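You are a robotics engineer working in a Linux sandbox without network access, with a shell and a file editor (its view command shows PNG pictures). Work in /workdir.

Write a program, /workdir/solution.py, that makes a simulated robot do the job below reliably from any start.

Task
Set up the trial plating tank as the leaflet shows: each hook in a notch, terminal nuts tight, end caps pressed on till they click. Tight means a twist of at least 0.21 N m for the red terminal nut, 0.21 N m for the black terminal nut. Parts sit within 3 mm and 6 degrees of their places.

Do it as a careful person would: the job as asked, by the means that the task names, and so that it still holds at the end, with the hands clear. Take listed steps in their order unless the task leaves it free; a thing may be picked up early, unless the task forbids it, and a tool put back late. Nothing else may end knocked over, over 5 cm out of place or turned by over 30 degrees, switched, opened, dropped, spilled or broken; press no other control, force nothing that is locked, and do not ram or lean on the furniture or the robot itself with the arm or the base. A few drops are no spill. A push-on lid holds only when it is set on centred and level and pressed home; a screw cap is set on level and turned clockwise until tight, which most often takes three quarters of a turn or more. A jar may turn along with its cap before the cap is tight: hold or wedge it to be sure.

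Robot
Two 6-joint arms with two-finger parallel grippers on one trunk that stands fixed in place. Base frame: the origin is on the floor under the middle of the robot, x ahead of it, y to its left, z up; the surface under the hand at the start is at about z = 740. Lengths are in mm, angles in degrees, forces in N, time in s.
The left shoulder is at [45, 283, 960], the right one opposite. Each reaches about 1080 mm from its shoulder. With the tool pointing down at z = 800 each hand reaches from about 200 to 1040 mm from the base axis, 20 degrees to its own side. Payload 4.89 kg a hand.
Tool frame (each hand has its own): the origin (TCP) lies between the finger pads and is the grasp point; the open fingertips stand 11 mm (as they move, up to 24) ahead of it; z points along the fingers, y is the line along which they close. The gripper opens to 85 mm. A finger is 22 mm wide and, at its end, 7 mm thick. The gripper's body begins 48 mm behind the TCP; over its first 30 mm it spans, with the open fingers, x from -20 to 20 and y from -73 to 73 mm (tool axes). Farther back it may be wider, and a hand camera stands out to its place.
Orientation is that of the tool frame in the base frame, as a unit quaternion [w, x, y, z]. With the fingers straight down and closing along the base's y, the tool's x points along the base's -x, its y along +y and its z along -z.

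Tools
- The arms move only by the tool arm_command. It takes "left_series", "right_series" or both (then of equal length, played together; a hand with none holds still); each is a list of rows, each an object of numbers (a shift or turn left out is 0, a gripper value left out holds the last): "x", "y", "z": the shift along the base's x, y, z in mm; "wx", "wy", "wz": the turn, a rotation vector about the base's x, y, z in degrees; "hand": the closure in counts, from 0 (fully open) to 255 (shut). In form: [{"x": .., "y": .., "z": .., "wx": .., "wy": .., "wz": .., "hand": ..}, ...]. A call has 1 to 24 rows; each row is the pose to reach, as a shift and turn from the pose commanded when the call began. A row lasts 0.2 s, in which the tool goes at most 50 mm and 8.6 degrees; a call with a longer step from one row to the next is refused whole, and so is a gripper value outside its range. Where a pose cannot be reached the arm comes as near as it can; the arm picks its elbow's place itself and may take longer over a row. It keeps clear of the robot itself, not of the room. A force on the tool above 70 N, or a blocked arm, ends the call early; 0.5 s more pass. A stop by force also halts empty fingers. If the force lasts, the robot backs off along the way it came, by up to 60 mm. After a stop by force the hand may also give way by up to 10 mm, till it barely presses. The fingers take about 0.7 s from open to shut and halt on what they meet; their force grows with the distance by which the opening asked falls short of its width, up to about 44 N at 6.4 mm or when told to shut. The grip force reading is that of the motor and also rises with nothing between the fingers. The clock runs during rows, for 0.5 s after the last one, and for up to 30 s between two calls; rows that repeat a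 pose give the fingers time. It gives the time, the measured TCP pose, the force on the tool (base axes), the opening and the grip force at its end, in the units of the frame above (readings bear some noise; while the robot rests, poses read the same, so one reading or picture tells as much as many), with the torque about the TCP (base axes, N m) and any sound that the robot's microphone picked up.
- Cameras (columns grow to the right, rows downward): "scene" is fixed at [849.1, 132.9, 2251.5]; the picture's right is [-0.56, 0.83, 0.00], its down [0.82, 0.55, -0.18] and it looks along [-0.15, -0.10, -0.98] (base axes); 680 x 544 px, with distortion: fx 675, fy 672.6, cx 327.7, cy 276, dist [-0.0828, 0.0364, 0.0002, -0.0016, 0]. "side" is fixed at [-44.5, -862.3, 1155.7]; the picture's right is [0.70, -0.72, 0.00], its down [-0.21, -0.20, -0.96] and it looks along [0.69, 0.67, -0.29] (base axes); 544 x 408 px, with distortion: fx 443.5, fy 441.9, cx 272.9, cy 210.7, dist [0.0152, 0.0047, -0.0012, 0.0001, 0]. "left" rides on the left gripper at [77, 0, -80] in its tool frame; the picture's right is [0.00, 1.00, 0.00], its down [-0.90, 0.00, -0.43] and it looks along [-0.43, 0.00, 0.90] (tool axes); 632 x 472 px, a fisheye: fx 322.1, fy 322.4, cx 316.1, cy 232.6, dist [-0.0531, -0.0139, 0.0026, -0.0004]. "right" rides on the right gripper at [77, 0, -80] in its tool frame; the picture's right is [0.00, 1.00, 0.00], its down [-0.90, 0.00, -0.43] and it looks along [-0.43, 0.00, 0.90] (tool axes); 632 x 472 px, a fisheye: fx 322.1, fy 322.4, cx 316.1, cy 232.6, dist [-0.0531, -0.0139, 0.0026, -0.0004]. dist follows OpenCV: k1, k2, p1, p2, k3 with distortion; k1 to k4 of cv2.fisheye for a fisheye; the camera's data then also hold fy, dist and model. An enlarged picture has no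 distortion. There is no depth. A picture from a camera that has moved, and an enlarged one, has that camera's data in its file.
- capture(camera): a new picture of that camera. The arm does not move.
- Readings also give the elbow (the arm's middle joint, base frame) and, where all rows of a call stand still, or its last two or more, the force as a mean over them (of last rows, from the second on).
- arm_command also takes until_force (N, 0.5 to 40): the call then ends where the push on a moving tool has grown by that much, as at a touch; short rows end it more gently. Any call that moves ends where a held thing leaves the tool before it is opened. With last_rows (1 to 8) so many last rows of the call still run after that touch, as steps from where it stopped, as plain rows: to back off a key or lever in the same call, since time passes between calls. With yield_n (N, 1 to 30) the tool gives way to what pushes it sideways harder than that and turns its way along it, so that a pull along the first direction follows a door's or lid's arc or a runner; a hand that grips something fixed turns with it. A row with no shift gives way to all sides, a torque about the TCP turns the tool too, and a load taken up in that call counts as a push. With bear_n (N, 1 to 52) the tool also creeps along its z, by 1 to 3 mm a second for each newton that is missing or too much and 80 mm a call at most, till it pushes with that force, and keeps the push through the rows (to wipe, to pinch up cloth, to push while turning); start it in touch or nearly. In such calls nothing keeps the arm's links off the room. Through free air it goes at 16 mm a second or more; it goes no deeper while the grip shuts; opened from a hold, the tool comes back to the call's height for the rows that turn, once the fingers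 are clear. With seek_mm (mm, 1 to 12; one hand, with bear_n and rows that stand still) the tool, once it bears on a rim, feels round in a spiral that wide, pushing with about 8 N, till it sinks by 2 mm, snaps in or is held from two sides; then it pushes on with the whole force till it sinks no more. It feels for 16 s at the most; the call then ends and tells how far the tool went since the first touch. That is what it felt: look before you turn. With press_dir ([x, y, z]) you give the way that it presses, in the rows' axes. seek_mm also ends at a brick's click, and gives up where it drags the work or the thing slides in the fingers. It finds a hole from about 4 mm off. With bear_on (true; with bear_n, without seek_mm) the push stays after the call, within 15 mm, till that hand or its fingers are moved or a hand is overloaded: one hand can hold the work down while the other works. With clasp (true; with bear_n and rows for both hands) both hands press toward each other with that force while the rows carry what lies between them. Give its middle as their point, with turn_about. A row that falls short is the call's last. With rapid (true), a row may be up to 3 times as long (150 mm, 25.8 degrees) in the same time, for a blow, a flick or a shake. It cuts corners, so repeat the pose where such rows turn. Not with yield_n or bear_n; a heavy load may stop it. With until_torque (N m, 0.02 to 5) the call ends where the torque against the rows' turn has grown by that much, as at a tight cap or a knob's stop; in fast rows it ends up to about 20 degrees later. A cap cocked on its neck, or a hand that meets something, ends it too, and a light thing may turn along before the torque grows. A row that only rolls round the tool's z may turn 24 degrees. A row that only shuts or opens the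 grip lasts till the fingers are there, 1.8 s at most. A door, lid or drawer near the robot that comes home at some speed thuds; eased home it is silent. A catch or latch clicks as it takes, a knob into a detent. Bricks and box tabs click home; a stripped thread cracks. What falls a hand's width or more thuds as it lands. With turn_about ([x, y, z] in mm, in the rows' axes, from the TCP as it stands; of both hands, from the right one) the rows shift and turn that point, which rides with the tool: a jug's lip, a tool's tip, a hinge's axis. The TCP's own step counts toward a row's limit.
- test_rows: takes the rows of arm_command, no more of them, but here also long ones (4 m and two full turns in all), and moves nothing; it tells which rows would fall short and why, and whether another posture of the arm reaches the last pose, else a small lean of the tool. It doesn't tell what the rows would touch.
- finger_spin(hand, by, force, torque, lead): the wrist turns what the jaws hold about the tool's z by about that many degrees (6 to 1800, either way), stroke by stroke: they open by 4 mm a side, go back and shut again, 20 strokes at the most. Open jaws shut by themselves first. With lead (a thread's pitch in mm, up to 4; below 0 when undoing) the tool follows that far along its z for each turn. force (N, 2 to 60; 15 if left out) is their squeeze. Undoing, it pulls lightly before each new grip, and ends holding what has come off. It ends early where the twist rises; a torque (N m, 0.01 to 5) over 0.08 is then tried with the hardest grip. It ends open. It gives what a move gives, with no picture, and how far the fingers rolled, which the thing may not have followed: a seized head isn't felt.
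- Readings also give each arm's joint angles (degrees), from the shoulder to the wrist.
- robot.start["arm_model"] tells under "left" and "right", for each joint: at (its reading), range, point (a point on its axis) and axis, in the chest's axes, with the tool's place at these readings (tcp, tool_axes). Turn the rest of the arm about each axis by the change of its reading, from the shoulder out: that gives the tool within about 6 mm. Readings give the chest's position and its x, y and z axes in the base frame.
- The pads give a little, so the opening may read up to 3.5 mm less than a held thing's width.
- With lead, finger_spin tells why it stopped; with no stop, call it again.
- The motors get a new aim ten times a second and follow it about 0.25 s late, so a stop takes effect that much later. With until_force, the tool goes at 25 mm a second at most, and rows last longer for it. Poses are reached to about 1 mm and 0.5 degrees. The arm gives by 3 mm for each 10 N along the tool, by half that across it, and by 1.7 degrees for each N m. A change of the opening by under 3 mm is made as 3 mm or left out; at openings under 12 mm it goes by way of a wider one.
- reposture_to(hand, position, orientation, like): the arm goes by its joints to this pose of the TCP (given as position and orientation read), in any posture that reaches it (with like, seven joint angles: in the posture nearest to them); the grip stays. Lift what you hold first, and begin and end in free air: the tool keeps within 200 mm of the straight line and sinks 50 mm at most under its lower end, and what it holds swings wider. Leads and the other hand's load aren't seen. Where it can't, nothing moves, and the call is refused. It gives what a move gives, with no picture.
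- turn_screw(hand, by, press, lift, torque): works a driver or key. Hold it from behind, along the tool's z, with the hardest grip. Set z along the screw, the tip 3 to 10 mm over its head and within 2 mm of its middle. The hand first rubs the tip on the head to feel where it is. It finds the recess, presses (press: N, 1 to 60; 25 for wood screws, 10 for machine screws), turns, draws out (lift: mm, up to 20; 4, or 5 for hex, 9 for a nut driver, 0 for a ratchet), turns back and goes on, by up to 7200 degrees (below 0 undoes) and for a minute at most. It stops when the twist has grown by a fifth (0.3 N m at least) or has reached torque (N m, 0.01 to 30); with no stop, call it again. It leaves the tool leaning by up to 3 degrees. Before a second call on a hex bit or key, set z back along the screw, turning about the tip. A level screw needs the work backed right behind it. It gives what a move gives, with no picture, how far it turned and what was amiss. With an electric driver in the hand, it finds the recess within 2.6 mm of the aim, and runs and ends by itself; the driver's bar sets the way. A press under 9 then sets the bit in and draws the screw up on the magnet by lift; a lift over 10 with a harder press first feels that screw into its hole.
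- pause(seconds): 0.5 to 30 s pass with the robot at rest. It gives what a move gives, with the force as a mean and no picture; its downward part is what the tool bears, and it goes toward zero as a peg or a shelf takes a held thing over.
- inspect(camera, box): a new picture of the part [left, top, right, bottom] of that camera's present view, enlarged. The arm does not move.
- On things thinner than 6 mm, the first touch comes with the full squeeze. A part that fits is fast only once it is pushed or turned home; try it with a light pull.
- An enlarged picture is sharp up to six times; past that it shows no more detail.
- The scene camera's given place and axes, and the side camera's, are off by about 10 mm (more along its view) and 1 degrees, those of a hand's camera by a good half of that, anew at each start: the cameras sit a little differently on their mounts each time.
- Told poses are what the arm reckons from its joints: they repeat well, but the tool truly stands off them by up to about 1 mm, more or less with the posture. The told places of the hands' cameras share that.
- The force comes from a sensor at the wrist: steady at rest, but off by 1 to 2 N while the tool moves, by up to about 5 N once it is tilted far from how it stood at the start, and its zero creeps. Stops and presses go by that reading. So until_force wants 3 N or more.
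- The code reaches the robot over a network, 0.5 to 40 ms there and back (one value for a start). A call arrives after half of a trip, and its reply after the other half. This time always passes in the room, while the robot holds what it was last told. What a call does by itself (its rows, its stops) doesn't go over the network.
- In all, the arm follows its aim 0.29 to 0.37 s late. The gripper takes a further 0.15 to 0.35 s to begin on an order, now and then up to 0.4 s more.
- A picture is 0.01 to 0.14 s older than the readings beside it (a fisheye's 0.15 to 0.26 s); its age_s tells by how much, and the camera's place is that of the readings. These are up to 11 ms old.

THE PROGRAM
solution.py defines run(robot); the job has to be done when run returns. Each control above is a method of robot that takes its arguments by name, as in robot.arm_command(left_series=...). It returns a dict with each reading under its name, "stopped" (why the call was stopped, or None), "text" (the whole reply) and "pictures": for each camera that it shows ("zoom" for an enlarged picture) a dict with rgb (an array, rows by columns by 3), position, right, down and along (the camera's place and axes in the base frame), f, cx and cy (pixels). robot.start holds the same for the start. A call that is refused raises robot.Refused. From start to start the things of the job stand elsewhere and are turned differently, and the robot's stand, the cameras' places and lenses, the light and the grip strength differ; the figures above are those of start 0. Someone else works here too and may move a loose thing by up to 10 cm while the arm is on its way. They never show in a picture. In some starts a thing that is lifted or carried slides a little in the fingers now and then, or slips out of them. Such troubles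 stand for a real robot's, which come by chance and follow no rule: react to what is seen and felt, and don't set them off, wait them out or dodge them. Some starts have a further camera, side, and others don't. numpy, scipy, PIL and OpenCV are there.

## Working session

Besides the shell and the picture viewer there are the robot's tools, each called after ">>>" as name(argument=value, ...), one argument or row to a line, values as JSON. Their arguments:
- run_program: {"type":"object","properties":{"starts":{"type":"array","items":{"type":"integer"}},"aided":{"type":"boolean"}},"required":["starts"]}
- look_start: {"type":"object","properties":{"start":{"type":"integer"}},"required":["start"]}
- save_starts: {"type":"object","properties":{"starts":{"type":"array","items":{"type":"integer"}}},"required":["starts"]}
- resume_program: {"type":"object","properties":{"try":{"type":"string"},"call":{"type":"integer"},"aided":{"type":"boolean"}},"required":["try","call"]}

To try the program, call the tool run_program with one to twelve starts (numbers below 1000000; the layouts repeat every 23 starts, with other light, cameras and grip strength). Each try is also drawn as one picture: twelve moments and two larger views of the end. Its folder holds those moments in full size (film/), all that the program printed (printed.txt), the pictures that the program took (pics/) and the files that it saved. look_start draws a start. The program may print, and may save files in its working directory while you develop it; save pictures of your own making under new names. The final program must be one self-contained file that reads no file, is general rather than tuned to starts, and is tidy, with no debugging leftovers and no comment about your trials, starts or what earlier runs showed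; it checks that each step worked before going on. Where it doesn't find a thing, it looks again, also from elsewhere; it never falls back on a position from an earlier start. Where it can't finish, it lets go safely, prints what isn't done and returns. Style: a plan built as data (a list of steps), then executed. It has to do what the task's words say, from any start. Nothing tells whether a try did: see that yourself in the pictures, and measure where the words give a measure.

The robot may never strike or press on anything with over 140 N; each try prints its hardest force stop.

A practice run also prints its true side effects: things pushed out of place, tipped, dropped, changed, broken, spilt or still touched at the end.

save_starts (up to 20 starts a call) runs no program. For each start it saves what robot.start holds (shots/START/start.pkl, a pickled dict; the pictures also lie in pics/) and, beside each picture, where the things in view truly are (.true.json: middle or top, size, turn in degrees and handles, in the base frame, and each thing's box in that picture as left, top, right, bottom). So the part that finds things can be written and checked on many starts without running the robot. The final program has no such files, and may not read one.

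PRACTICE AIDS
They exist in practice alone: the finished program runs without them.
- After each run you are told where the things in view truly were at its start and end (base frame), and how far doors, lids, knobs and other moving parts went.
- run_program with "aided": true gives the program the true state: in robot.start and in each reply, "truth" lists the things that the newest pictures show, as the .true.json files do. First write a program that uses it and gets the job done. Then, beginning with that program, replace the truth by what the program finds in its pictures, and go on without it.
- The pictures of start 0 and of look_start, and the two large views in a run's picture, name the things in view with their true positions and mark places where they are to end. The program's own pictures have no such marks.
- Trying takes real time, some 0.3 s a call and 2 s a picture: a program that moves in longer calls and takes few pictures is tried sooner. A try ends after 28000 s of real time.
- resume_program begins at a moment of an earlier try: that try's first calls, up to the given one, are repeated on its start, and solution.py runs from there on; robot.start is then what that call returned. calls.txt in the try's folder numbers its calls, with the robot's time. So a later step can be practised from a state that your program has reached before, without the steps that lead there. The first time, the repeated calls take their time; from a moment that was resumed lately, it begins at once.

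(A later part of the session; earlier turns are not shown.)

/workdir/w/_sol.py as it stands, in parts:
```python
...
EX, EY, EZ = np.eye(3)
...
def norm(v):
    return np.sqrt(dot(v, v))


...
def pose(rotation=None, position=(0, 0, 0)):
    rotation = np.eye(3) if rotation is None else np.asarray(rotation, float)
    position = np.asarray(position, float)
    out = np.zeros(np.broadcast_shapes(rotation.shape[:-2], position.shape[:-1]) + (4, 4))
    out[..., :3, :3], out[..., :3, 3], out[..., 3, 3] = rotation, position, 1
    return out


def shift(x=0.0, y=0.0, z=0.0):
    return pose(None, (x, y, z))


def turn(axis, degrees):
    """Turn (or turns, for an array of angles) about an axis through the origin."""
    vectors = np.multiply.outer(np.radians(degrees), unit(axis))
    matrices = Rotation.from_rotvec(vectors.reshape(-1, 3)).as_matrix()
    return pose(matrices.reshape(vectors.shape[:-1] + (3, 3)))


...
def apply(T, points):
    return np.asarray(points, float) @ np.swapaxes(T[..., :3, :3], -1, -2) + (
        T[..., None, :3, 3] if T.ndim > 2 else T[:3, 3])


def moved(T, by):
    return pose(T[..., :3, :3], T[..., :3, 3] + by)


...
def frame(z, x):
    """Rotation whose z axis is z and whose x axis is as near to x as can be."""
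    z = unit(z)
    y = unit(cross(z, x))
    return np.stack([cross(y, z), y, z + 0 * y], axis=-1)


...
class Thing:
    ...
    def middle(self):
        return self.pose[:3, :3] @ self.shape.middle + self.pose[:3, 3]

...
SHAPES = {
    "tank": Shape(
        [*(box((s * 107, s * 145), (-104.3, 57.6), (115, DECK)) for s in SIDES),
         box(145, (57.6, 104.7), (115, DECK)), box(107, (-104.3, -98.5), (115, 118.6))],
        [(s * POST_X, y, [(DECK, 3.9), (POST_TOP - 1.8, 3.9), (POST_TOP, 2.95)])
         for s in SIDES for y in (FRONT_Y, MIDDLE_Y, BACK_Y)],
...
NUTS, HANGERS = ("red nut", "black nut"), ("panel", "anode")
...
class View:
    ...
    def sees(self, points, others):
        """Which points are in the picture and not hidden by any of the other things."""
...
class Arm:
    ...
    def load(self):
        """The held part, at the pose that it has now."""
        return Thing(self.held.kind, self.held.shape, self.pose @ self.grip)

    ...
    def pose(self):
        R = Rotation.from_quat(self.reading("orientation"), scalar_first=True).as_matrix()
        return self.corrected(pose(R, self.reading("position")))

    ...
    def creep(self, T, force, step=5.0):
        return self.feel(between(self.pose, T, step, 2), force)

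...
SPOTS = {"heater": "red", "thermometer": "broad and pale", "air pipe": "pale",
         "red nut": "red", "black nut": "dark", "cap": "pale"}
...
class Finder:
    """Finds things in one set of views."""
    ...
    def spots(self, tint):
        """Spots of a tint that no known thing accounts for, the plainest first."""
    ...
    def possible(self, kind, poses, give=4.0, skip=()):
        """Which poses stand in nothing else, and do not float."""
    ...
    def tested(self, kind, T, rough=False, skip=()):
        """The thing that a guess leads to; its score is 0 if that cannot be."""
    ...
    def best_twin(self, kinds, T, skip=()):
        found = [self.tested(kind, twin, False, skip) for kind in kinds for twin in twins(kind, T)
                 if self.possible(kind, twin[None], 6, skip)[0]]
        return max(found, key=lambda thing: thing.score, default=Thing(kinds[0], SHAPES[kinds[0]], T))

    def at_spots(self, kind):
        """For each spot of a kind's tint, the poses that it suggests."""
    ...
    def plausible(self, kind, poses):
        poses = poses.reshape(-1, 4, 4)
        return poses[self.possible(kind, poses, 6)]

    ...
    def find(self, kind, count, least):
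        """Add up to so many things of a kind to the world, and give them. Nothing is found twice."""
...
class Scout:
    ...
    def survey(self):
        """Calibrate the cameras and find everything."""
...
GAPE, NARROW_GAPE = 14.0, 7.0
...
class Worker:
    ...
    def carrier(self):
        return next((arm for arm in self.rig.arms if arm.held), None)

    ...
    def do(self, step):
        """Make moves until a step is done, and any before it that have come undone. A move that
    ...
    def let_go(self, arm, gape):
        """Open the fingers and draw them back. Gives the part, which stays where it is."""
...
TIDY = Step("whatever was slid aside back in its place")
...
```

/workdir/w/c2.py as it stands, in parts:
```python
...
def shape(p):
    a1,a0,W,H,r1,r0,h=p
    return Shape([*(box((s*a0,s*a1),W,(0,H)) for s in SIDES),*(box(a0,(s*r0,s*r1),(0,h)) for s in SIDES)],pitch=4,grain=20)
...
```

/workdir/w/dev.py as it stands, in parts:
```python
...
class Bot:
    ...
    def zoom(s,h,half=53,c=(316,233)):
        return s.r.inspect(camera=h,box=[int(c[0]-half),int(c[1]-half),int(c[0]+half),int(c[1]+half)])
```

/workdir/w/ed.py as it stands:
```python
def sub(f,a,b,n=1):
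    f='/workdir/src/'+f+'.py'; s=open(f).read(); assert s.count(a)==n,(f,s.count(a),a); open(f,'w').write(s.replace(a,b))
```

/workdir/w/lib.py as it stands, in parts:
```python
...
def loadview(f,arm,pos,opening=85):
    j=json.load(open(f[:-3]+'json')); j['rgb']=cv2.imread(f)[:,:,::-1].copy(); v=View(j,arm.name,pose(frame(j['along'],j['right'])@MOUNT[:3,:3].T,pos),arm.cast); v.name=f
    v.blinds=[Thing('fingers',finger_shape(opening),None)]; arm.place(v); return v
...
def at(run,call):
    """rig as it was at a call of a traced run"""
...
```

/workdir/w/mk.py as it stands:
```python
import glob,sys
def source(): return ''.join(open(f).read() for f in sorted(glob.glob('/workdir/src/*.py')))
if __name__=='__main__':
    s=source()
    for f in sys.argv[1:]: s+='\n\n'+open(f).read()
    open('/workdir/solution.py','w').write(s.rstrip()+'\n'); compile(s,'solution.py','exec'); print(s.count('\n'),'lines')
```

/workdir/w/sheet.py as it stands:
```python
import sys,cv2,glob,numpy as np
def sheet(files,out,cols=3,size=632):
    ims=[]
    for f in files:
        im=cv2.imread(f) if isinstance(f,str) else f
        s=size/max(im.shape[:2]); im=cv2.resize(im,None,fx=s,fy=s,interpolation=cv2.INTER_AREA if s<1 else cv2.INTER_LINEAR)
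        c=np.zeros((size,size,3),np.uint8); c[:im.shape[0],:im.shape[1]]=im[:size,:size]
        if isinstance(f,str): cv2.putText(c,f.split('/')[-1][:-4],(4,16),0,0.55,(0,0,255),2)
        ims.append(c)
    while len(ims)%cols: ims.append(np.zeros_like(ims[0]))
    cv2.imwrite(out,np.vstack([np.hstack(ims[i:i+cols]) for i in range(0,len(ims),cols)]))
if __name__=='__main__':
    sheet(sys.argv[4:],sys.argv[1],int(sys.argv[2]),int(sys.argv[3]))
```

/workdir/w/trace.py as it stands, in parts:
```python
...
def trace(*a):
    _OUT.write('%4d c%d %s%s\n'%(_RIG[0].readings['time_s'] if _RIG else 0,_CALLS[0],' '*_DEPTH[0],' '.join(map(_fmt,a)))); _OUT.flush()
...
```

```bash
cd /workdir/w && cat > e_b.py <<'EOF'
from ed import sub
sub('80_work','''        self.do(TIDY)
''','''        self.do(TIDY)
        if self.carrier:
            with suppress(Setback):
                self.carrier.creep(moved(self.carrier.pose, -400 * EZ), 4)
            with suppress(Setback):
                self.let_go(self.carrier, GAPE)
''')
EOF
python3 e_b.py; cd ..; python3 w/lib.py; cat src/55_detect.py
```

```text
# ---------------------------------------------------------------------------------------------
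# Finding things: guesses from corners, rods and spots of colour, tested against the pictures
# ---------------------------------------------------------------------------------------------

def corners(lines, reach):
    """For each two lines at right angles: their frame, the gap between them, and their spans in it."""
    ways, middles = unit(lines[:, 1] - lines[:, 0]), lines.mean(1)
    a, b = np.nonzero((np.abs(ways @ ways.T) < 0.1) & (cdist(middles, middles) < reach))
    longer = norm(lines[a, 1] - lines[a, 0]) > 0.8 * norm(lines[b, 1] - lines[b, 0])
    a, b = a[longer], b[longer]
    R = frame(cross(ways[a], ways[b]), ways[a])
    origin = middles[a] + ways[a] * ((middles[b] - middles[a]) * ways[a]).sum(1, keepdims=True)
    spans = np.stack([((lines[k] - origin[:, None]) * R[:, None, :, axis]).sum(2) for axis, k in enumerate((a, b))], 1)
    return pose(R, origin), ((middles[b] - origin) * R[:, :, 2]).sum(1), spans


def distinct(poses, shape, count, apart=4.0):
    """The first so many poses that differ from each other."""
    marks, kept = apply(poses, np.array([shape.bounds[0], shape.bounds[1], shape.middle + 20 * EX])), []
    left = np.ones(len(poses), bool)
    while left.any() and len(kept) < count:
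        kept.append(left.argmax())
        left &= norm(marks - marks[kept[-1]]).max(1) > apart
    return poses[kept]


def corner_guesses(shape, lines, weights, shortest, admits, count):
    """Poses that lay two edges of the shape on two of the lines, best first by the other lines they meet."""
    edges = shape.lines[norm(shape.lines[:, 1] - shape.lines[:, 0]) > shortest]
    own, own_gaps, own_spans = corners(np.vstack([edges, edges[:, ::-1]]), 1e4)
    lengths = norm(lines[:, 1] - lines[:, 0])
    usable = np.nonzero((lengths > shortest) & (lengths < 2.1 * shape.radius))[0]
    poses = [np.zeros((0, 4, 4))]
    for T, gap, spans in zip(*corners(lines[usable[np.argsort(-weights[usable])[:350]]], 1.2 * shape.radius)):
        k = np.nonzero(np.abs(own_gaps - gap) < 1.6)[0]
        shared = np.minimum(own_spans[k, :, 1], spans[:, 1]) - np.maximum(own_spans[k, :, 0], spans[:, 0])
        alike = (shared > 0.8 * np.ptp(spans, axis=1)) & (shared > 0.3 * np.ptp(own_spans[k], axis=2))
        poses.append(T @ inverse(own[k[alike.all(1)]]))
    poses = np.concatenate(poses)
    poses = poses[admits(poses)]
    cell, low = 1.2, shape.bounds[0] - 4
    high = np.minimum(shape.bounds[1], shape.lines.max((0, 1))) + 4
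    low = np.maximum(low, shape.lines.min((0, 1)) - 4)
    grid = np.zeros(((high - low) / cell).astype(int) + 1, np.uint8)
    for line in shape.lines:
        first, last = ((line.min(0) - low) / cell - 0.8).astype(int), ((line.max(0) - low) / cell + 1.8).astype(int)
        grid[tuple(map(slice, first, last))] |= np.uint8(1 << np.abs(line[1] - line[0]).argmax())
    points, whose = along_lines(lines, shape.radius / 14)
    ways, worth = unit(lines[:, 1] - lines[:, 0])[whose], np.minimum(weights, 12)[whose]
    middles, score = apply(poses, shape.middle[None])[:, 0], np.zeros(len(poses))
    patches = np.unique((middles // 25) @ (1, 1e3, 1e6), return_inverse=True)[1]
    for patch in range(patches.max(initial=-1) + 1):
        members = np.nonzero(patches == patch)[0]
        near = norm(points - middles[members].mean(0)) < shape.radius + 15
        for k in np.array_split(members, len(members) // 300 + 1):
            at = np.clip(((apply(inverse(poses[k]), points[near]) - low) / cell).astype(int), 0, np.array(grid.shape) - 1)
            bits = (np.abs(ways[near] @ poses[k, :3, :3]) > 0.985) @ (1, 2, 4)
            score[k] = ((grid[at[..., 0], at[..., 1], at[..., 2]] & bits) > 0) @ worth[near]
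    return distinct(poses[np.argsort(-score)[:20000]], shape, count)


def rod_guesses(shape, lines, weights, views, admits):
    """Poses that lay an instrument's rod along one of the lines, and its head on edges of the views."""
    length, poses = -shape.bounds[0, 2], [np.zeros((0, 4, 4))]
    spans = norm(lines[:, 1] - lines[:, 0])
    for k in [k for k in np.argsort(-weights * spans) if 20 < spans[k] < length + 5][:200]:
        for near, far in (lines[k], lines[k, ::-1]):
            axis = unit(near - far)
            poses.append(pose(frame(axis, cross(axis, (0.6, 0.1, 0.8))),
                              near + np.outer(np.arange(0, max(length - spans[k], 1), 5), axis)))
    poses = np.concatenate(poses)
    poses = poses[admits(poses)]
    rims = np.nonzero(norm(shape.points[:, :2]) > 11)[0][::4]
    found = np.reshape([glance(shape.points[rims], shape.tangents[rims], poses, view, 1.8) for view in views], (len(views), -1))
    return distinct(poses[np.argsort(-np.nansum(found, 0) / (np.isfinite(found).sum(0) + 1))], shape, 60)


def spot_guesses(kind, spot, top):
    """Poses of a round part whose head is at the spot: upright, upside down, then lying or leaning."""
    shape = SHAPES[kind]
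    head = np.array([0, 0, min(shape.bounds[1, 2] / 2, 13)])
    length = head[2] - shape.bounds[0, 2]
    rise = np.clip((spot[2] - top - 3) / length, 0, 0.9) if length > 40 else 0
    ways = bearing(np.arange(0, 360, 8 if length > 40 else 30)) * np.sqrt(1 - rise ** 2) + rise * EZ
    R = frame(np.vstack([EZ, -EZ, ways, *[ways + 1.1 * EZ] * (kind in NUTS)]), (0.6, -0.8, 0.1))
    poses = pose(R, spot - R @ head)
    lowest = apply(poses, shape.skin)[..., 2].min(1) - top
    return moved(poses, np.outer(lowest * (lowest < 5), -EZ))


BLENDS = {  # the blend of L, a and b in which a tint stands out, by how much at least, and the blur in mm
    "red": ((0, 1, 0), 5, 7.5), "dark": ((-1, 0, -0.5), 5, 7.5), "pale": ((0.1, 0, -1), 0.9, 7.5),
    "bright": ((1, 0, -0.5), 4, 7.5), "broad and pale": ((0.1, 0, -1), 0.9, 11.5)}


def colour_spots(views, top):
    """Points in space at which several views show a small round patch of each tint."""
    peaks = {tint: [] for tint in BLENDS}
    for number, view in enumerate(views):
        scale = view.f / ((view.eye[2] - top) / max(-view.rays(view.size / 2)[2], 0.4))
        shrink = min(1, 4 / 7.5 / scale)
        lab = cv2.resize(view.lab(), None, fx=shrink, fy=shrink, interpolation=cv2.INTER_AREA)
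        for tint, (blend, least, blur) in BLENDS.items():
            size = blur * scale * shrink
            smooth = cv2.GaussianBlur(lab @ np.float32(blend), (0, 0), size)
            xx, yy, xy = (cv2.Sobel(smooth, cv2.CV_32F, *order) / 4 for order in ((2, 0), (0, 2), (1, 1)))
            bulge = (-(xx + yy) / 2 - np.hypot((xx - yy) / 2, xy)) * 2 * size ** 2
            rows, columns = np.nonzero((bulge == cv2.dilate(bulge, np.ones((9, 9)))) & (bulge > least))
            best = np.argsort(-bulge[rows, columns])[:30]
            rays = view.rays((np.c_[columns, rows][best] + 0.5) / shrink - 0.5)
            peaks[tint] += [np.r_[number, view.eye, ray, b] for ray, b in zip(rays, bulge[rows, columns][best])]
    return {tint: crossings(np.array(rays).reshape(-1, 8), top) for tint, rays in peaks.items()}


def crossings(rays, top, within=7.0):
    """Points that sight lines (view number, eye, direction, strength) of several views pass, each
    with the sum of their strengths. Points just over the bench need fewer of them."""
    number, eye, way = rays[:, 0], rays[:, 1:4], rays[:, 4:7]
    a, b = np.nonzero((number[:, None] < number) & (way @ way.T < 0.985))
    normal = cross(way[a], way[b])
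    ranges = (cross(eye[b] - eye[a], way[b]) * normal).sum(1) / (normal * normal).sum(1)
    points = eye[a] + way[a] * ranges[:, None]
    points = points[(np.abs(((eye[b] - eye[a]) * unit(normal)).sum(1)) < 4) & (ranges > 80)
                    & (points[:, 2] > top + 18) & (points[:, 2] < top + 170)]
    low = eye + way * ((top + 11 - eye[:, 2]) / np.minimum(way[:, 2], -0.1))[:, None]
    points, bonus = np.vstack([low, points]), np.r_[np.full(len(low), 1.6), np.ones(len(points))]
    ranges = points @ way.T - (eye * way).sum(1)
    votes = np.maximum(1 - (cdist(points, eye, "sqeuclidean") - ranges ** 2) / within ** 2, 0) * bonus[:, None]
    found, sums = [], votes.sum(1)
    while len(points) and len(found) < 120 and sums.max() > 2.1:
        k = sums.argmax()
        used = votes[k] > 0
        across = np.eye(3) - way[used, :, None] * way[used, None]
        spot = low[used].mean(0) if k < len(low) else np.linalg.solve(across.sum(0), (across @ eye[used, :, None]).sum(0))[:, 0]
        found.append((spot, rays[used, 7].sum()))
        sums -= votes[:, used].sum(1)
        votes[:, used] = 0
    return found


def colours_at(points, views, others):
    colours = [np.zeros((0, 3))]
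    for view in views:
        columns, rows = view.project(points[view.sees(points, others)])[0].round().astype(int).T
        colours.append((view.rgb[rows, columns] + 4.0) / view.cast)
    return np.concatenate(colours)


def colour_cast(world, views):
    """The tinge that light and camera lend to these views, judged by the tank, which is grey."""
    skin = world.tank.skin[::3]
    colours = colours_at(skin[skin[:, 2] > world.top + 10], views, world.without(world.tank))
    green, blue = np.median(colours[:, 1:] / colours[:, :2], axis=0) / (1.04, 0.95) if len(colours) > 200 else (1, 1)
    return 1 / green, 1, blue


def tint_of(points, views, others):
    """What the thing at these points looks to be made of."""
    colours = colours_at(points, views, others)
    if not len(colours):
        return None
    level = np.median([np.percentile(view.rgb[::16, ::16, 1], 75) for view in views])
    green, blue, light = np.median(np.c_[colours[:, 1:] / colours[:, :2], colours[:, 1] / level], axis=0)
    if green < 0.74:
        return "red" if blue > 0.73 else "copper"
    if blue < 0.72:
        return "brass"
    return "blue" if green > 1.35 and blue > 1.25 else "dark" if light < 0.45 else "grey" if light < 0.8 else "pale"


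STEEL = ("dark", "grey", "pale")
TINTS = {"heater": ("red", "copper"), "air pipe": ("blue",), "thermometer": STEEL + ("brass", "copper"),
         "anode bar": ("copper", "red"), "cathode bar": ("brass",), "red nut": ("red", "copper"),
         "black nut": STEEL[:2], "cap": STEEL[1:], "panel": ("brass", "copper"), "anode": STEEL}
SPOTS = {"heater": "red", "thermometer": "broad and pale", "air pipe": "pale",
         "red nut": "red", "black nut": "dark", "cap": "pale"}


def twins(kind, T):
    """The pose and others that look much like it."""
    middle = SHAPES[kind].middle
    if kind in HANGERS:
        turns = [((0, 9.8, 0), EZ, 180), ((0, 9.8, -69.5), EY, 180), ((0, 9.8, -69.5), EX, 180)]
        turns += [((0, 9.8, -103.5), EX, angle) for angle in (-12, -6, 6, 12)]
    elif kind in BARS:
        turns = [(middle, EX, angle) for angle in (90, 180, 270)]
    else:
        turns = [] if kind in INSTRUMENTS + FIXTURES else [(middle, EX, 180)]
    return [T] + [T @ shift(*point) @ turn(axis, angle) @ shift(*np.negative(point)) for point, axis, angle in turns]


class Finder:
    """Finds things in one set of views."""

    def __init__(self, world, views):
        self.world, self.views, self.finds = world, views, []
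        self._lines = self._spots = None

    @property
    def lines(self):
        return self.unexplained(170)

    def unexplained(self, height):
        """Those lines in space, up to a height, that no known thing accounts for."""
        if self._lines is None:
            self._lines = raise_lines(self.views, self.world.top, 2.3 if len(self.views) > 9 else 1.7)
        lines, weights = self._lines
        points = np.linspace(lines[:, 0], lines[:, 1], 5, axis=1)
        gap = self.world.gaps(points, 0, far=3, bench=False, clutter=False)
        free = ((gap < 1.8).sum(1) < 4) & (points[..., 2].min(1) < self.world.top + height)
        return lines[free], weights[free]

    def spots(self, tint):
        """Spots of a tint that no known thing accounts for, the plainest first."""
        if self._spots is None:
            self._spots = colour_spots(self.views, self.world.top)
            self._spots["pale"] += [pair for pair in self._spots["bright"] if self.world.in_tank(pair[0], 40)]
        found = [(strength / (1 + sum(view.sees(spot[None], self.world.things)[0] for view in self.views)), spot)
                 for spot, strength in self._spots[tint] if 2 < self.world.gaps(spot[None], 0, bench=False, clutter=False)[0]
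                 and self.world.gaps(spot[None], 0)[0] < 24]
        return [spot for _, spot in sorted(found, key=lambda pair: -pair[0])]

    def possible(self, kind, poses, give=4.0, skip=()):
        """Which poses stand in nothing else, and do not float."""
        if kind in FIXTURES:
            facing = (poses[:, 0, 0] > 0.8) | (kind != "shelf")
            return facing & (poses[:, 2, 2] > 0.997) & (np.abs(poses[:, 2, 3] - self.world.top) < 7)
        shape = SHAPES[kind]
        skin = apply(poses, shape.sparse_skin)
        lowest = skin[..., 2].min(1) - self.world.top
        result = (lowest > -give) & (lowest < 150)
        cores, gaps = apply(poses[result], shape.cores), self.world.gaps(skin[result], 0, skip, far=22)
        result[result] = ((gaps.min(1) < 20) & ((gaps < 1.5 - give).mean(1) < 0.2)
                          & (self.world.clearance(cores, 0, skip, far=2, clutter=False) > 1.5 - give))
        return result

    def showing(self, shape, T, others, count):
        """The views that show most of a thing, from different sides."""
        points = apply(T, shape.points[::max(1, len(shape.points) // 24)])
        worth = np.array([view.sees(points, others).mean() for view in self.views])
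        ways, chosen = unit(np.reshape([view.eye for view in self.views], (-1, 3)) - points.mean(0)), []
        while len(chosen) < count and worth.max(initial=0) > 0.04:
            chosen.append(worth.argmax())
            worth = worth * np.clip(angle_between(ways, ways[chosen[-1]]) / 30, 0.3, 1)
            worth[chosen] = 0
        return [self.views[k] for k in chosen]

    def tested(self, kind, T, rough=False, skip=()):
        """The thing that a guess leads to; its score is 0 if that cannot be."""
        shape, others = SHAPES[kind], self.world.without(*skip)
        views = self.showing(shape, T, others, 4 if rough else 12)
        slack = (20, 20, 5, 0.05, 0.05, 30) if kind in FIXTURES else FREE
        thin = max(1, len(shape.points) // (70 if rough else 500))
        if rough and (kind in SMALL or kind in INSTRUMENTS and T[2, 2] < -0.999):
            T = slid(shape, T, views, others)
        T, tally = fit(shape, T, views, others, (3, 1.5, 0.8) if rough else (2, 1.2, 0.7, 0.5), slack, thin=thin)
        if kind in SMALL + ("thermometer", "air pipe") and abs(T[2, 2]) < 0.95:
            T = pose(frame(T[:3, 2], cross(EZ, T[:3, 2])), T[:3, 3])
        T = T if rough else rolled(kind, T, views[:6], others)
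        sound = len(views) > 1 and self.possible(kind, T[None], 2.5, skip)[0]
        sound = sound and (kind in FIXTURES or tint_of(apply(T, shape.cores), views, others) in TINTS[kind])
        thing = Thing(kind, shape, T, support(tally) * sound * (1.3 if kind == "thermometer" else 1))
        if sound and kind in NUTS and T[2, 2] < 0.6:
            boss = apply(T, 6.5 * bearing(np.arange(0, 360, 45)) - 0.1 * EZ)
            thing.score += 0.09 if tint_of(boss, views, others + [thing]) in ("brass", "copper") else -0.09
        return thing

    def best_twin(self, kinds, T, skip=()):
        found = [self.tested(kind, twin, False, skip) for kind in kinds for twin in twins(kind, T)
                 if self.possible(kind, twin[None], 6, skip)[0]]
        return max(found, key=lambda thing: thing.score, default=Thing(kinds[0], SHAPES[kinds[0]], T))

    def at_spots(self, kind):
        """For each spot of a kind's tint, the poses that it suggests."""
        probe, things, poses = SHAPES["cap"], self.world.things, []
        for rank, spot in enumerate(self.spots(SPOTS[kind]) if kind in SPOTS else ()):
            T = pose(None, spot - probe.middle)
            if rank < 12 or tint_of(apply(T, probe.cores), self.showing(probe, T, things, 6), things) in TINTS[kind]:
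                poses.append(spot_guesses(kind, spot, self.world.top))
        return np.reshape(poses, (len(poses), -1 if poses else 3, 4, 4))

    def plausible(self, kind, poses):
        poses = poses.reshape(-1, 4, 4)
        return poses[self.possible(kind, poses, 6)]

    def guesses(self, kind):
        """Batches of poses to try, the likeliest first."""
        shape, bars = SHAPES[kind], self.world.all(*BARS)
        if kind == "cradle":
            yield [shift(*bar.middle[:2], self.world.top) @ turn(EZ, heading(bar.pose)) @ shift(x, y)
                   for bar in bars if bar.middle[2] > self.world.top + 15 for x in (-8, 0, 8) for y in (-42, 0, 42)]
        if len(shape.boxes):
            shortest, count = (30, 10) if kind in FIXTURES else (8, 70 if kind in HANGERS else 25)
            yield corner_guesses(shape, *self.lines, shortest, lambda poses: self.possible(kind, poses), count)
        elif kind in INSTRUMENTS:
            yield [stand.pose @ shift(0, y, 110.2) @ turn(EZ, roll)
                   for stand in self.world.all("stand") for y in (-58, 0, 58) for roll in (0, 60, 120)]
            spotted = self.at_spots(kind)
            yield self.plausible(kind, np.vstack([spotted[:12, 0], spotted[:, 1]]))
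            yield rod_guesses(shape, *self.lines, self.views, lambda poses: self.possible(kind, poses, 6))
            yield self.plausible(kind, spotted[:4, 2:])
        else:
            yield [bar.pose @ shift(side * POST_X, 0, BAR_END + height)
                   for bar in bars if bar.seat for side in SIDES for height in (2, 7)]
            spotted = self.at_spots(kind)
            for batch in (spotted[:12, :2], spotted[12:, 0], spotted[:4, 2:], spotted[4:24, 2:]):
                yield self.plausible(kind, batch)

    def find(self, kind, count, least):
        """Add up to so many things of a kind to the world, and give them. Nothing is found twice."""
        found = []
        for batch in self.guesses(kind):
            for guess in sorted((self.tested(kind, T, True) for T in batch), key=lambda thing: -thing.score)[:count + 8]:
                known = [other.middle for other in self.world.things + self.finds if other.kind == kind]
                if (guess.score > least - 0.1 and self.possible(kind, guess.pose[None], 2.5)[0]
                        and all(norm(guess.middle - middle) > 9 for middle in known)):
                    thing = self.best_twin([kind], guess.pose)
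                    if thing.score > least:
                        self.add(thing)
                        found.append(thing)
                    if len(found) == count:
                        return found
        return found

    def add(self, thing):
        self.world.things.append(thing)
        self.finds.append(thing)
        if thing.kind == "tank":
            self.world.top = thing.pose[2, 3]
        if thing.kind == "shelf":
            self.world.things.append(Thing("leaflet", SHAPES["leaflet"], thing.pose @ LEAFLET_ON_SHELF))
```

```bash
cd /workdir; grep -n "LOAD\|> search\|= find\|> comb\|> confirm\|= confirm\|look_again" runs/028_start68/trace.txt | awk -F: '{ $1=""; print }' | sed -n '/LOAD.*black/,$p' | head -50 | cut -c1-150
```

```text
 1046 c498 LOAD right 0.00 27.20 <black nut [462, 56, 933] z[-0.0, 0.01, 1.0] s0.00>
 1051 c500 > search black nut [461.92, 55.77, 932.56]
 1051 c500  > comb [461.92, 55.77, 754.9] 140
 1112 c540  > comb [623.7, -90.1, 762.81] 125 arr n7
 1290 c682  > comb [577.37, -259.64, 754.9] 85 arr
 1348 c701  > comb [745.48, -373.18, 754.9] 85 arr
 1396 c722  > comb [575.37, -83.32, 754.9] 85 arr
 1421 c740  > comb [458.07, -267.26, 754.9] 85 arr
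 1446 c758  > comb [769.95, -487.57, 754.9] 85 arr
 1482 c777  > comb [421.16, -115.83, 754.9] 85 arr
 1509 c795  > comb [848.98, -310.02, 754.9] 85 arr
 1537 c813  > comb [678.78, -14.46, 754.9] 85 arr
 1566 c831  > comb [631.75, -396.07, 754.9] 85 arr
 1598 c850  > comb [541.65, 42.48, 754.9] 85 arr
 1632 c869  > comb [490.56, -375.13, 754.9] 85 arr
 1659 c887  > comb [685.7, -250.19, 754.9] 85 arr
 1693 c906  > comb [792.64, -161.96, 754.9] 85 arr
 1724 c925  > comb [551.73, -170.31, 754.9] 85 arr
 1753 c944 > look_again black nut []
 1753 c944  > search black nut [626.19, -90.05, 811.82]
 1753 c944   > comb [626.19, -90.05, 754.9] 140
 1810 c983   > comb [623.7, -90.1, 762.81] 125 arr n7
 1987 c1125   > comb [695.1, -102.23, 754.9] 85 arr
 2040 c1143   > comb [559.97, -670.06, 754.9] 85 arr
 2067 c1161   > comb [815.81, 3.45, 754.9] 85 arr
 2100 c1180   > comb [630.64, 152.61, 754.9] 85 arr
 2128 c1199   > comb [748.63, -715.92, 754.9] 85 arr
 2164 c1219   > comb [264.92, 63.83, 754.9] 85 arr
 2196 c1238   > comb [419.21, -659.42, 754.9] 85 arr
 2224 c1257   > comb [658.49, -460.6, 754.9] 85 arr
 2256 c1275   > comb [944.27, -306.43, 754.9] 85 arr
 2280 c1293   > comb [517.48, 187.88, 754.9] 85 arr
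 2315 c1313   > comb [451.32, -215.07, 754.9] 85 arr
 2342 c1331   > comb [266.66, 199.74, 754.9] 85 arr
 2370 c1349   > comb [849.79, -716.94, 754.9] 85 arr
 2413 c1370   > comb [774.65, -326.97, 754.9] 85 arr
 2442 c1388 > look_again black nut []
 2442 c1388  > search black nut [626.19, -90.05, 811.82]
 2442 c1388   > comb [626.19, -90.05, 754.9] 140
 2511 c1428   > comb [623.7, -90.1, 762.81] 125 arr n7
 2687 c1565   > comb [489.43, -62.31, 754.9] 85 arr
 2741 c1583    = find [<black nut [504, 57, 753] z[0.03, 0.04, -1.0] s0.56>]
 2789 c1605  > confirm <black nut [349, 225, 753] z[0.0, -0.0, -1.0] s0.56>
 2808 c1620  = confirm True
 3629 c1865  > confirm <panel [350, 25, 745] z[0.14, 0.96, 0.23] s0.65>
 3639 c1874  = confirm True
 3740 c1928  > confirm <panel [556, -223, 745] z[0.76, -0.61, 0.23] s0.64>
 3776 c1945   > comb [555.52, -223.01, 754.9] 110 None n5
 3803 c1963    = find [<panel [460, -234, 744] z[0.97, -0.04, 0.23] s0.72>]
 3803 c1963  = confirm False
```

```bash
cd /workdir; sed -n '/^def replay/,/^def compare/p' w/lib.py | cut -c1-260; cat w/sh.py | cut -c1-200
```

```text
def replay(d,state='state'):
    """rig with the run's calibration and things, and its views"""
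    rig,V=loadrun(d); S=pickle.load(open(d+'/'+state+'.pkl','rb'))
    for a,c in zip(rig.arms,S['cal']): a.mount,a.zeros=c
    for a,c in zip(rig.arms,S.get('cast',())): a.cast[:]=c
    for vs in V.values():
        for v in vs: rig.arms[v.hand=='left'].place(v)
    rig.world.things=[Thing(k,SHAPES[k],T,s) for k,T,s,_ in S['things']]; rig.world.top=S['top']
    rig.world.clutter=None if S['clutter'] is None else cKDTree(S['clutter'])
    V['all']=sorted(sum(V.values(),[]),key=lambda v:v.meta['call'])
    return rig,V
NAMES={'trial tank':'tank','nickel anode':'anode','brass test panel':'panel','immersion heater':'heater','stem thermometer':'thermometer','red terminal nut':'red nut','end cap':'cap','black terminal nut':'black nut'}
def compare(world,s):
import json,sys,glob,os
sys.path.insert(0,'/workdir/w')
from sheet import sheet
r=glob.glob('/workdir/runs/'+sys.argv[1])[0]; c0=int(sys.argv[2]); n=int(sys.argv[3]) if len(sys.argv)>3 else 6
meta=json.load(open(f'{r}/log.json'))['views']
fs=sorted(glob.glob(f'{r}/pics/*zoom.png'),key=lambda f:int(os.path.basename(f).split('_')[0]))
sheet([f for f,m in zip(fs,meta) if m['call']>c0][:n],'/workdir/w/a.png',3,int(sys.argv[4]) if len(sys.argv)>4 else 360)
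```

```bash
cd /workdir; python3 w/sh.py 028_start68 500 6 520 2>&1 | tail -3
```

```text
(no output)
```

View /workdir/w/a.png

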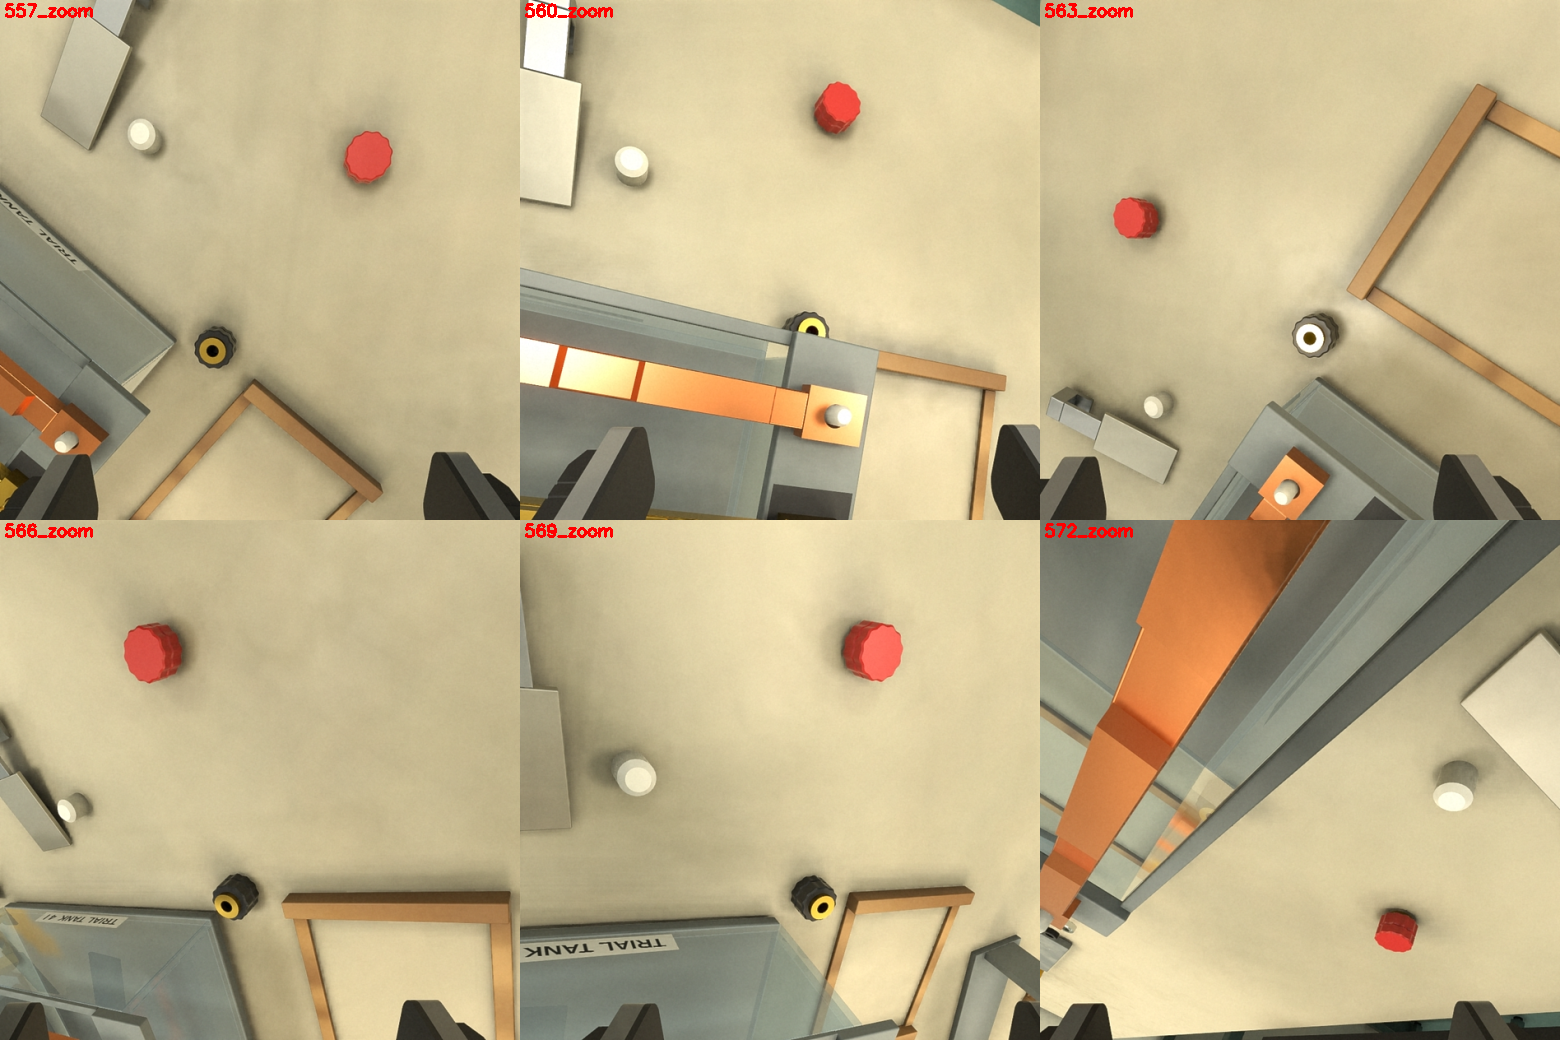

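```bash
cd /workdir/w && export OMP_NUM_THREADS=1 OPENBLAS_NUM_THREADS=1 && cat >> lib.py <<'EOF'

def views_of(run,c0,c1):
    """rig at call c0 and the views taken between two calls"""
    d=glob.glob('/workdir/runs/'+run)[0]; rig=at(run,c0); S=pickle.load(open(d+'/survey.pkl','rb'))
    for a,c in zip(rig.arms,S.get('cast',())): a.cast[:]=c
    meta=json.load(open(d+'/log.json'))['views']; fs=sorted(glob.glob(d+'/pics/*zoom.png'),key=lambda f:int(os.path.basename(f).split('_')[0]))
    return rig,[loadview(f,rig.arms[m['hand']=='left'],m['pos'],m['opening']) for f,m in zip(fs,meta) if c0<m['call']<=c1]
EOF
cat > q14.py <<'EOF'
from lib import *
for c0,c1 in ((500,519),(832,869),(850,869)):
    rig,V=views_of('028_start68',c0,c1); F=Finder(rig.world,V); print(len(V),[s.round() for s in F.spots('dark')][:6])
    print([(s.round(),round(w)) for s,w in F._spots['dark'] if norm(s-(504,57,753))<30])
    print(F.best_twin(['black nut'],shift(504,57,766)@turn(EX,180)).score, [(t.middle.round(),t.score) for t in F.find('black nut',1,0.46)])
EOF
python3 q14.py; grep -n "nut" ../src/15_models.py
```

```text
6 [array([ 368., -108.,  752.]), array([553.,  46., 839.]), array([516., 208., 752.]), array([447., -81., 752.]), array([ 392., -108.,  752.]), array([507.,  92., 752.])]
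[]
0.6170417032805927 []
12 [array([655., 104., 752.]), array([ 654., -489.,  761.]), array([ 731., -335.,  752.]), array([505.,  74., 752.]), array([ 731., -432.,  752.]), array([510.,  90., 752.])]
[(array([505.,  74., 752.]), 34)]
0.6050254223173797 []
6 [array([655., 104., 752.]), array([505.,  74., 752.]), array([510.,  90., 752.]), array([522., 102., 752.])]
[(array([505.,  74., 752.]), 34)]
0.6050254223173797 []
69:    "red nut": turned((0, 8), (5.1, 8), (5.1, 13.6), (13.6, 13.6), (21.1, 13.6), (22, 12.8)),
74:SHAPES["black nut"], SHAPES["pins"] = SHAPES["red nut"], Shape(rounds=PINS, pitch=1.0)
78:NUTS, HANGERS = ("red nut", "black nut"), ("panel", "anode")
81:         "panel": 3, "anode": 4, "red nut": 2, "black nut": 1, "thermometer": 1, "cap": 3}
```

```bash
cd /workdir/w && export OMP_NUM_THREADS=1 OPENBLAS_NUM_THREADS=1 && cat > e_c.py <<'EOF'
from ed import sub
sub('55_detect','''    "red": ((0, 1, 0), 5, 7.5), "dark": ((-1, 0, -0.5), 5, 7.5), "pale": ((0.1, 0, -1), 0.9, 7.5),
    "bright": ((1, 0, -0.5), 4, 7.5), "broad and pale": ((0.1, 0, -1), 0.9, 11.5)}
''','''    "red": ((0, 1, 0), 5, 7.5), "dark": ((-1, 0, -0.5), 5, 7.5), "pale": ((0.1, 0, -1), 0.9, 7.5),
    "bright": ((1, 0, -0.5), 4, 7.5), "broad and pale": ((0.1, 0, -1), 0.9, 11.5),
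    "broad and red": ((0, 1, 0), 4, 12.5), "broad and dark": ((-1, 0, 0), 4, 12.5)}
''')
sub('55_detect','''    def at_spots(self, kind):
        """For each spot of a kind's tint, the poses that it suggests."""
        probe, things, poses = SHAPES["cap"], self.world.things, []
        for rank, spot in enumerate(self.spots(SPOTS[kind]) if kind in SPOTS else ()):
''','''    def at_spots(self, kind, tint):
        """For each spot of a tint, the poses of a kind that it suggests."""
        probe, things, poses = SHAPES["cap"], self.world.things, []
        for rank, spot in enumerate(self.spots(tint)):
''')
sub('55_detect','''            spotted = self.at_spots(kind)
''','''            spotted = self.at_spots(kind, SPOTS[kind])
''',2)
sub('55_detect','''                yield self.plausible(kind, batch)
''','''                yield self.plausible(kind, batch)
            if kind in NUTS:  # upside down, a nut shows a ring of its tint round the brass boss
                yield self.plausible(kind, self.at_spots(kind, f"broad and {SPOTS[kind]}")[:12, :2])
''')
EOF
python3 e_c.py; sed -i "s/F.spots('dark')/F.spots('broad and dark')/; s/_spots\['dark'\]/_spots['broad and dark']/" q14.py; python3 q14.py
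for r in 62 71 59; do echo == $r; grep -n "LOAD\|> search\|= find\|> comb\|look_again" ../runs/028_start$r/trace.txt | awk -F: '{ $1=""; print }' | sed -n '/LOAD/,$p' | cut -c1-105 | awk '/comb/{n++; if(n>2) next} !/comb/{if(n>2) print "   (" n " combs)"; n=0} {print}' | head -40; done
```

```text
6 [array([184., 209., 752.]), array([674.,  43., 752.]), array([556.,  38., 841.]), array([498.,  53., 752.]), array([ 372., -106.,  752.]), array([576.,  55., 752.])]
[(array([498.,  53., 752.]), 59)]
0.6170417032805927 [(array([505.,  58., 752.]), 0.6163546399353771)]
12 [array([ 521., -283.,  752.]), array([549.,  47., 846.]), array([506.,  61., 752.]), array([ 730., -340.,  752.]), array([ 730., -437.,  752.]), array([ 654., -487.,  752.])]
[(array([506.,  61., 752.]), 35)]
0.6050254223173797 []
6 [array([549.,  47., 846.]), array([506.,  61., 752.]), array([522., 109., 752.])]
[(array([506.,  61., 752.]), 35)]
0.6050254223173797 []
== 62
  929 c527 LOAD right 0.00 27.20 <red nut [540, -210, 938] z[-0.01, -0.01, 1.0] s0.00>
  935 c529 > search red nut [539.55, -210.07, 938.37]
  935 c529  > comb [539.55, -210.07, 755.19] 140
  959 c547   = find [<red nut [551, -424, 754] z[0.6, 0.23, 0.76] s0.50>]
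 1398 c695 LOAD left 0.00 27.20 <black nut [569, 175, 885] z[-0.01, -0.0, 1.0] s0.00>
 1403 c697 > search black nut [568.52, 174.83, 885.33]
 1403 c697  > comb [568.52, 174.83, 755.19] 140
 1460 c737  > comb [689.46, -27.14, 763.18] 125 arr n7
   (16 combs)
 2058 c1139 > look_again black nut []
 2058 c1139  > search black nut [691.95, -27.03, 812.19]
 2058 c1139   > comb [691.95, -27.03, 755.19] 140
 2123 c1179   > comb [689.46, -27.14, 763.18] 125 arr n7
 2298 c1324   = find [<black nut [738, 182, 754] z[-0.32, -0.52, 0.79] s0.44>]
 2349 c1346 LOAD right 0.00 27.20 <black nut [738, 182, 789] z[-0.31, -0.54, 0.78] s0.00>
 2354 c1348 > search black nut [738.23, 182.47, 788.89]
 2354 c1348  > comb [738.23, 182.47, 755.19] 140
 2377 c1366   = find [<black nut [735, 191, 755] z[-0.63, -0.14, 0.77] s0.47>]
 2806 c1507 LOAD left 0.00 27.20 <red nut [547, -68, 907] z[0.0, -0.01, 1.0] s0.00>
 2811 c1509 > search red nut [547.35, -67.96, 906.66]
 2811 c1509  > comb [547.35, -67.96, 755.19] 140
 2837 c1528   = find [<red nut [547, -18, 752] z[-0.02, -0.01, 1.0] s0.53>]
 3271 c1670   > comb [558.02, -376.82, 755.19] 110 None n5
 3301 c1688    = find [<cap [595, -386, 750] z[0.0, -0.0, 1.0] s0.72>]
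 3331 c1703 LOAD right 0.00 18.00 <cap [627, 198, 925] z[-0.0, -0.1, 0.99] s0.00>
 3336 c1705 > search cap [626.61, 197.77, 925.08]
 3336 c1705  > comb [626.61, 197.77, 755.19] 140
 3392 c1745  > comb [689.46, -27.14, 763.18] 125 arr n7
   (16 combs)
 3981 c2141 > look_again cap []
 3981 c2141  > search cap [691.95, -27.03, 812.19]
 3981 c2141   > comb [691.95, -27.03, 755.19] 140
 4043 c2181   > comb [689.46, -27.14, 763.18] 125 arr n7
   (16 combs)
 4647 c2582 > look_again cap []
 4647 c2582  > search cap [691.95, -27.03, 812.19]
 4647 c2582   > comb [691.95, -27.03, 755.19] 140
 4707 c2621   > comb [689.46, -27.14, 763.18] 125 arr n7
   (16 combs)
 5336 c3022 > look_again cap []
== 71
== 59
  805 c484 LOAD left 6.20 24.00 <air pipe [797, 229, 841] z[0.0, -0.0, 1.0] s0.00>
  809 c486 LOAD left 0.00 6 <air pipe [797, 524, 881] z[-0.02, -0.38, 0.92] s0.00>
  815 c488 > search air pipe [796.88, 523.64, 881.22]
  815 c488  > comb [796.88, 523.64, 753.78] 140
  871 c528  > comb [737.54, -165.39, 761.78] 125 arr n7
   (16 combs)
 1432 c926 > look_again air pipe []
 1432 c926  > search air pipe [740.11, -165.49, 810.78]
 1432 c926   > comb [740.11, -165.49, 753.78] 140
 1486 c965   > comb [737.54, -165.39, 761.78] 125 arr n7
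   (16 combs)
 2072 c1369 > look_again air pipe []
 2072 c1369  > search air pipe [740.11, -165.49, 810.78]
 2072 c1369   > comb [740.11, -165.49, 753.78] 140
 2130 c1409   > comb [737.54, -165.39, 761.78] 125 arr n7
   (14 combs)
 2643 c1766    = find [<air pipe [817, 439, 771] z[-0.1, 0.99, 0.04] s0.47>]
 2767 c1825   > comb [470.27, 200.07, 753.78] 110 None n5
 2790 c1843    = find [<air pipe [519, 272, 750] z[-0.56, -0.83, 0.05] s0.59>]
 2961 c1932   > comb [784.98, 120.75, 753.78] 110 None n5
 2978 c1950    = find [<cathode bar [780, 113, 762] z[0.0, 0.01, 1.0] s0.67>]
 3393 c2082   > comb [735.78, -569.31, 753.78] 110 None n5
 3414 c2100    = find [<black nut [731, -662, 751] z[0.0, -0.01, 1.0] s0.57>]
 4012 c2254 LOAD right 0.00 18.00 <cap [577, -270, 845] z[0.01, 0.01, 1.0] s0.00>
 4017 c2256 > search cap [576.84, -269.54, 844.65]
 4017 c2256  > comb [576.84, -269.54, 753.78] 140
 4039 c2274   = find [<cap [572, -275, 749] z[-0.02, 0.01, -1.0] s0.59>]
 4476 c2491 LOAD right 0.00 38.00 <panel [516, 1, 909] z[0.31, 0.52, 0.8] s0.00>
 4482 c2493 > search panel [516.1, 0.63, 909.46]
 4482 c2493  > comb [516.1, 0.63, 753.78] 140
 4502 c2511   = find [<panel [398, 48, 751] z[-0.98, 0.19, 0.01] s0.62>]
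 4561 c2541 LOAD left 0.00 23.40 <panel [662, 348, 966] z[0.03, 0.47, 0.88] s0.00>
 4566 c2543 > search panel [661.79, 348.28, 965.94]
 4566 c2543  > comb [661.79, 348.28, 753.78] 140
 4595 c2561   = find [<panel [615, 336, 748] z[-0.51, 0.84, 0.19] s0.64>]
 4659 c2591 LOAD left 0.00 23.40 <panel [567, 60, 916] z[-0.35, -0.23, 0.91] s0.00>
 4664 c2593 > search panel [566.72, 59.61, 915.72]
 4664 c2593  > comb [566.72, 59.61, 753.78] 140
 4689 c2612   = find [<panel [403, -49, 752] z[0.99, 0.15, 0.0] s0.64>]
 5156 c2857 LOAD right 0.00 38.00 <anode [967, -572, 784] z[0.85, -0.48, 0.23] s0.00>
```

```bash
cd /workdir/w && export OMP_NUM_THREADS=1 OPENBLAS_NUM_THREADS=1 && cat > q14.py <<'EOF'
from lib import *
rig,V=views_of('028_start68',850,869); F=Finder(rig.world,V)
S=F.at_spots('black nut','broad and dark')[:12,:2].reshape(-1,4,4); print(F.possible('black nut',S,6))
for T in S[:6]:
    t=F.tested('black nut',T,True); print(apply(T,t.shape.middle).round(),t.middle.round(),t.pose[:3,2],t.score)
T=pose(frame((-0.32,-0.52,0.79),(0.6,-0.8,0.1))); T=moved(T,np.array([738,182,754])-apply(T,SHAPES['black nut'].middle))
d='/workdir/runs/028_start62'
calls=[int(l.split()[1][1:]) for l in open(d+'/trace.txt') if '> comb' in l or 'look_again' in l]; calls=[c for c in calls if 690<c<1330]+[1324]
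for c0,c1 in zip(calls,calls[1:]):
    if c1-c0>60 or c1==c0: continue
    rig,V=views_of('028_start62',c0,c1); F=Finder(rig.world,V); n=sum(v.sees(apply(T,SHAPES['black nut'].points[::9]),rig.world.things).mean()>0.2 for v in V)
    if n<2: continue
    print(c0,len(V),n,[[(k,s.round()) for k,s in enumerate(F.spots(t)) if norm(s-(738,182,754))<20] for t in('dark','broad and dark')],round(F.best_twin(['black nut'],T).score,2),[(t.middle.round(),t.score) for t in F.find('black nut',1,0.46)])
EOF
python3 q14.py
```

```text
[ True  True  True  True  True  True]
[549.  47. 846.] [546.  40. 845.] [ 0.06 -0.04  1.  ] 0.0
[549.  47. 846.] [539.  53. 846.] [-0.02 -0.04 -1.  ] 0.0
[506.  61. 752.] [505.  58. 748.] [ 0. -0.  1.] 0.0
[506.  61. 752.] [505.  58. 752.] [-0.05 -0.   -1.  ] 0.0
[522. 109. 752.] [519. 107. 753.] [-0.03 -0.1   0.99] 0.1643803119069118
[522. 109. 752.] [513. 108. 751.] [ 0.01  0.02 -1.  ] 0.0
697 13 6 [[(3, array([739., 178., 752.])), (16, array([727., 185., 752.]))], [(0, array([740., 179., 752.]))]] 0.43 []
```

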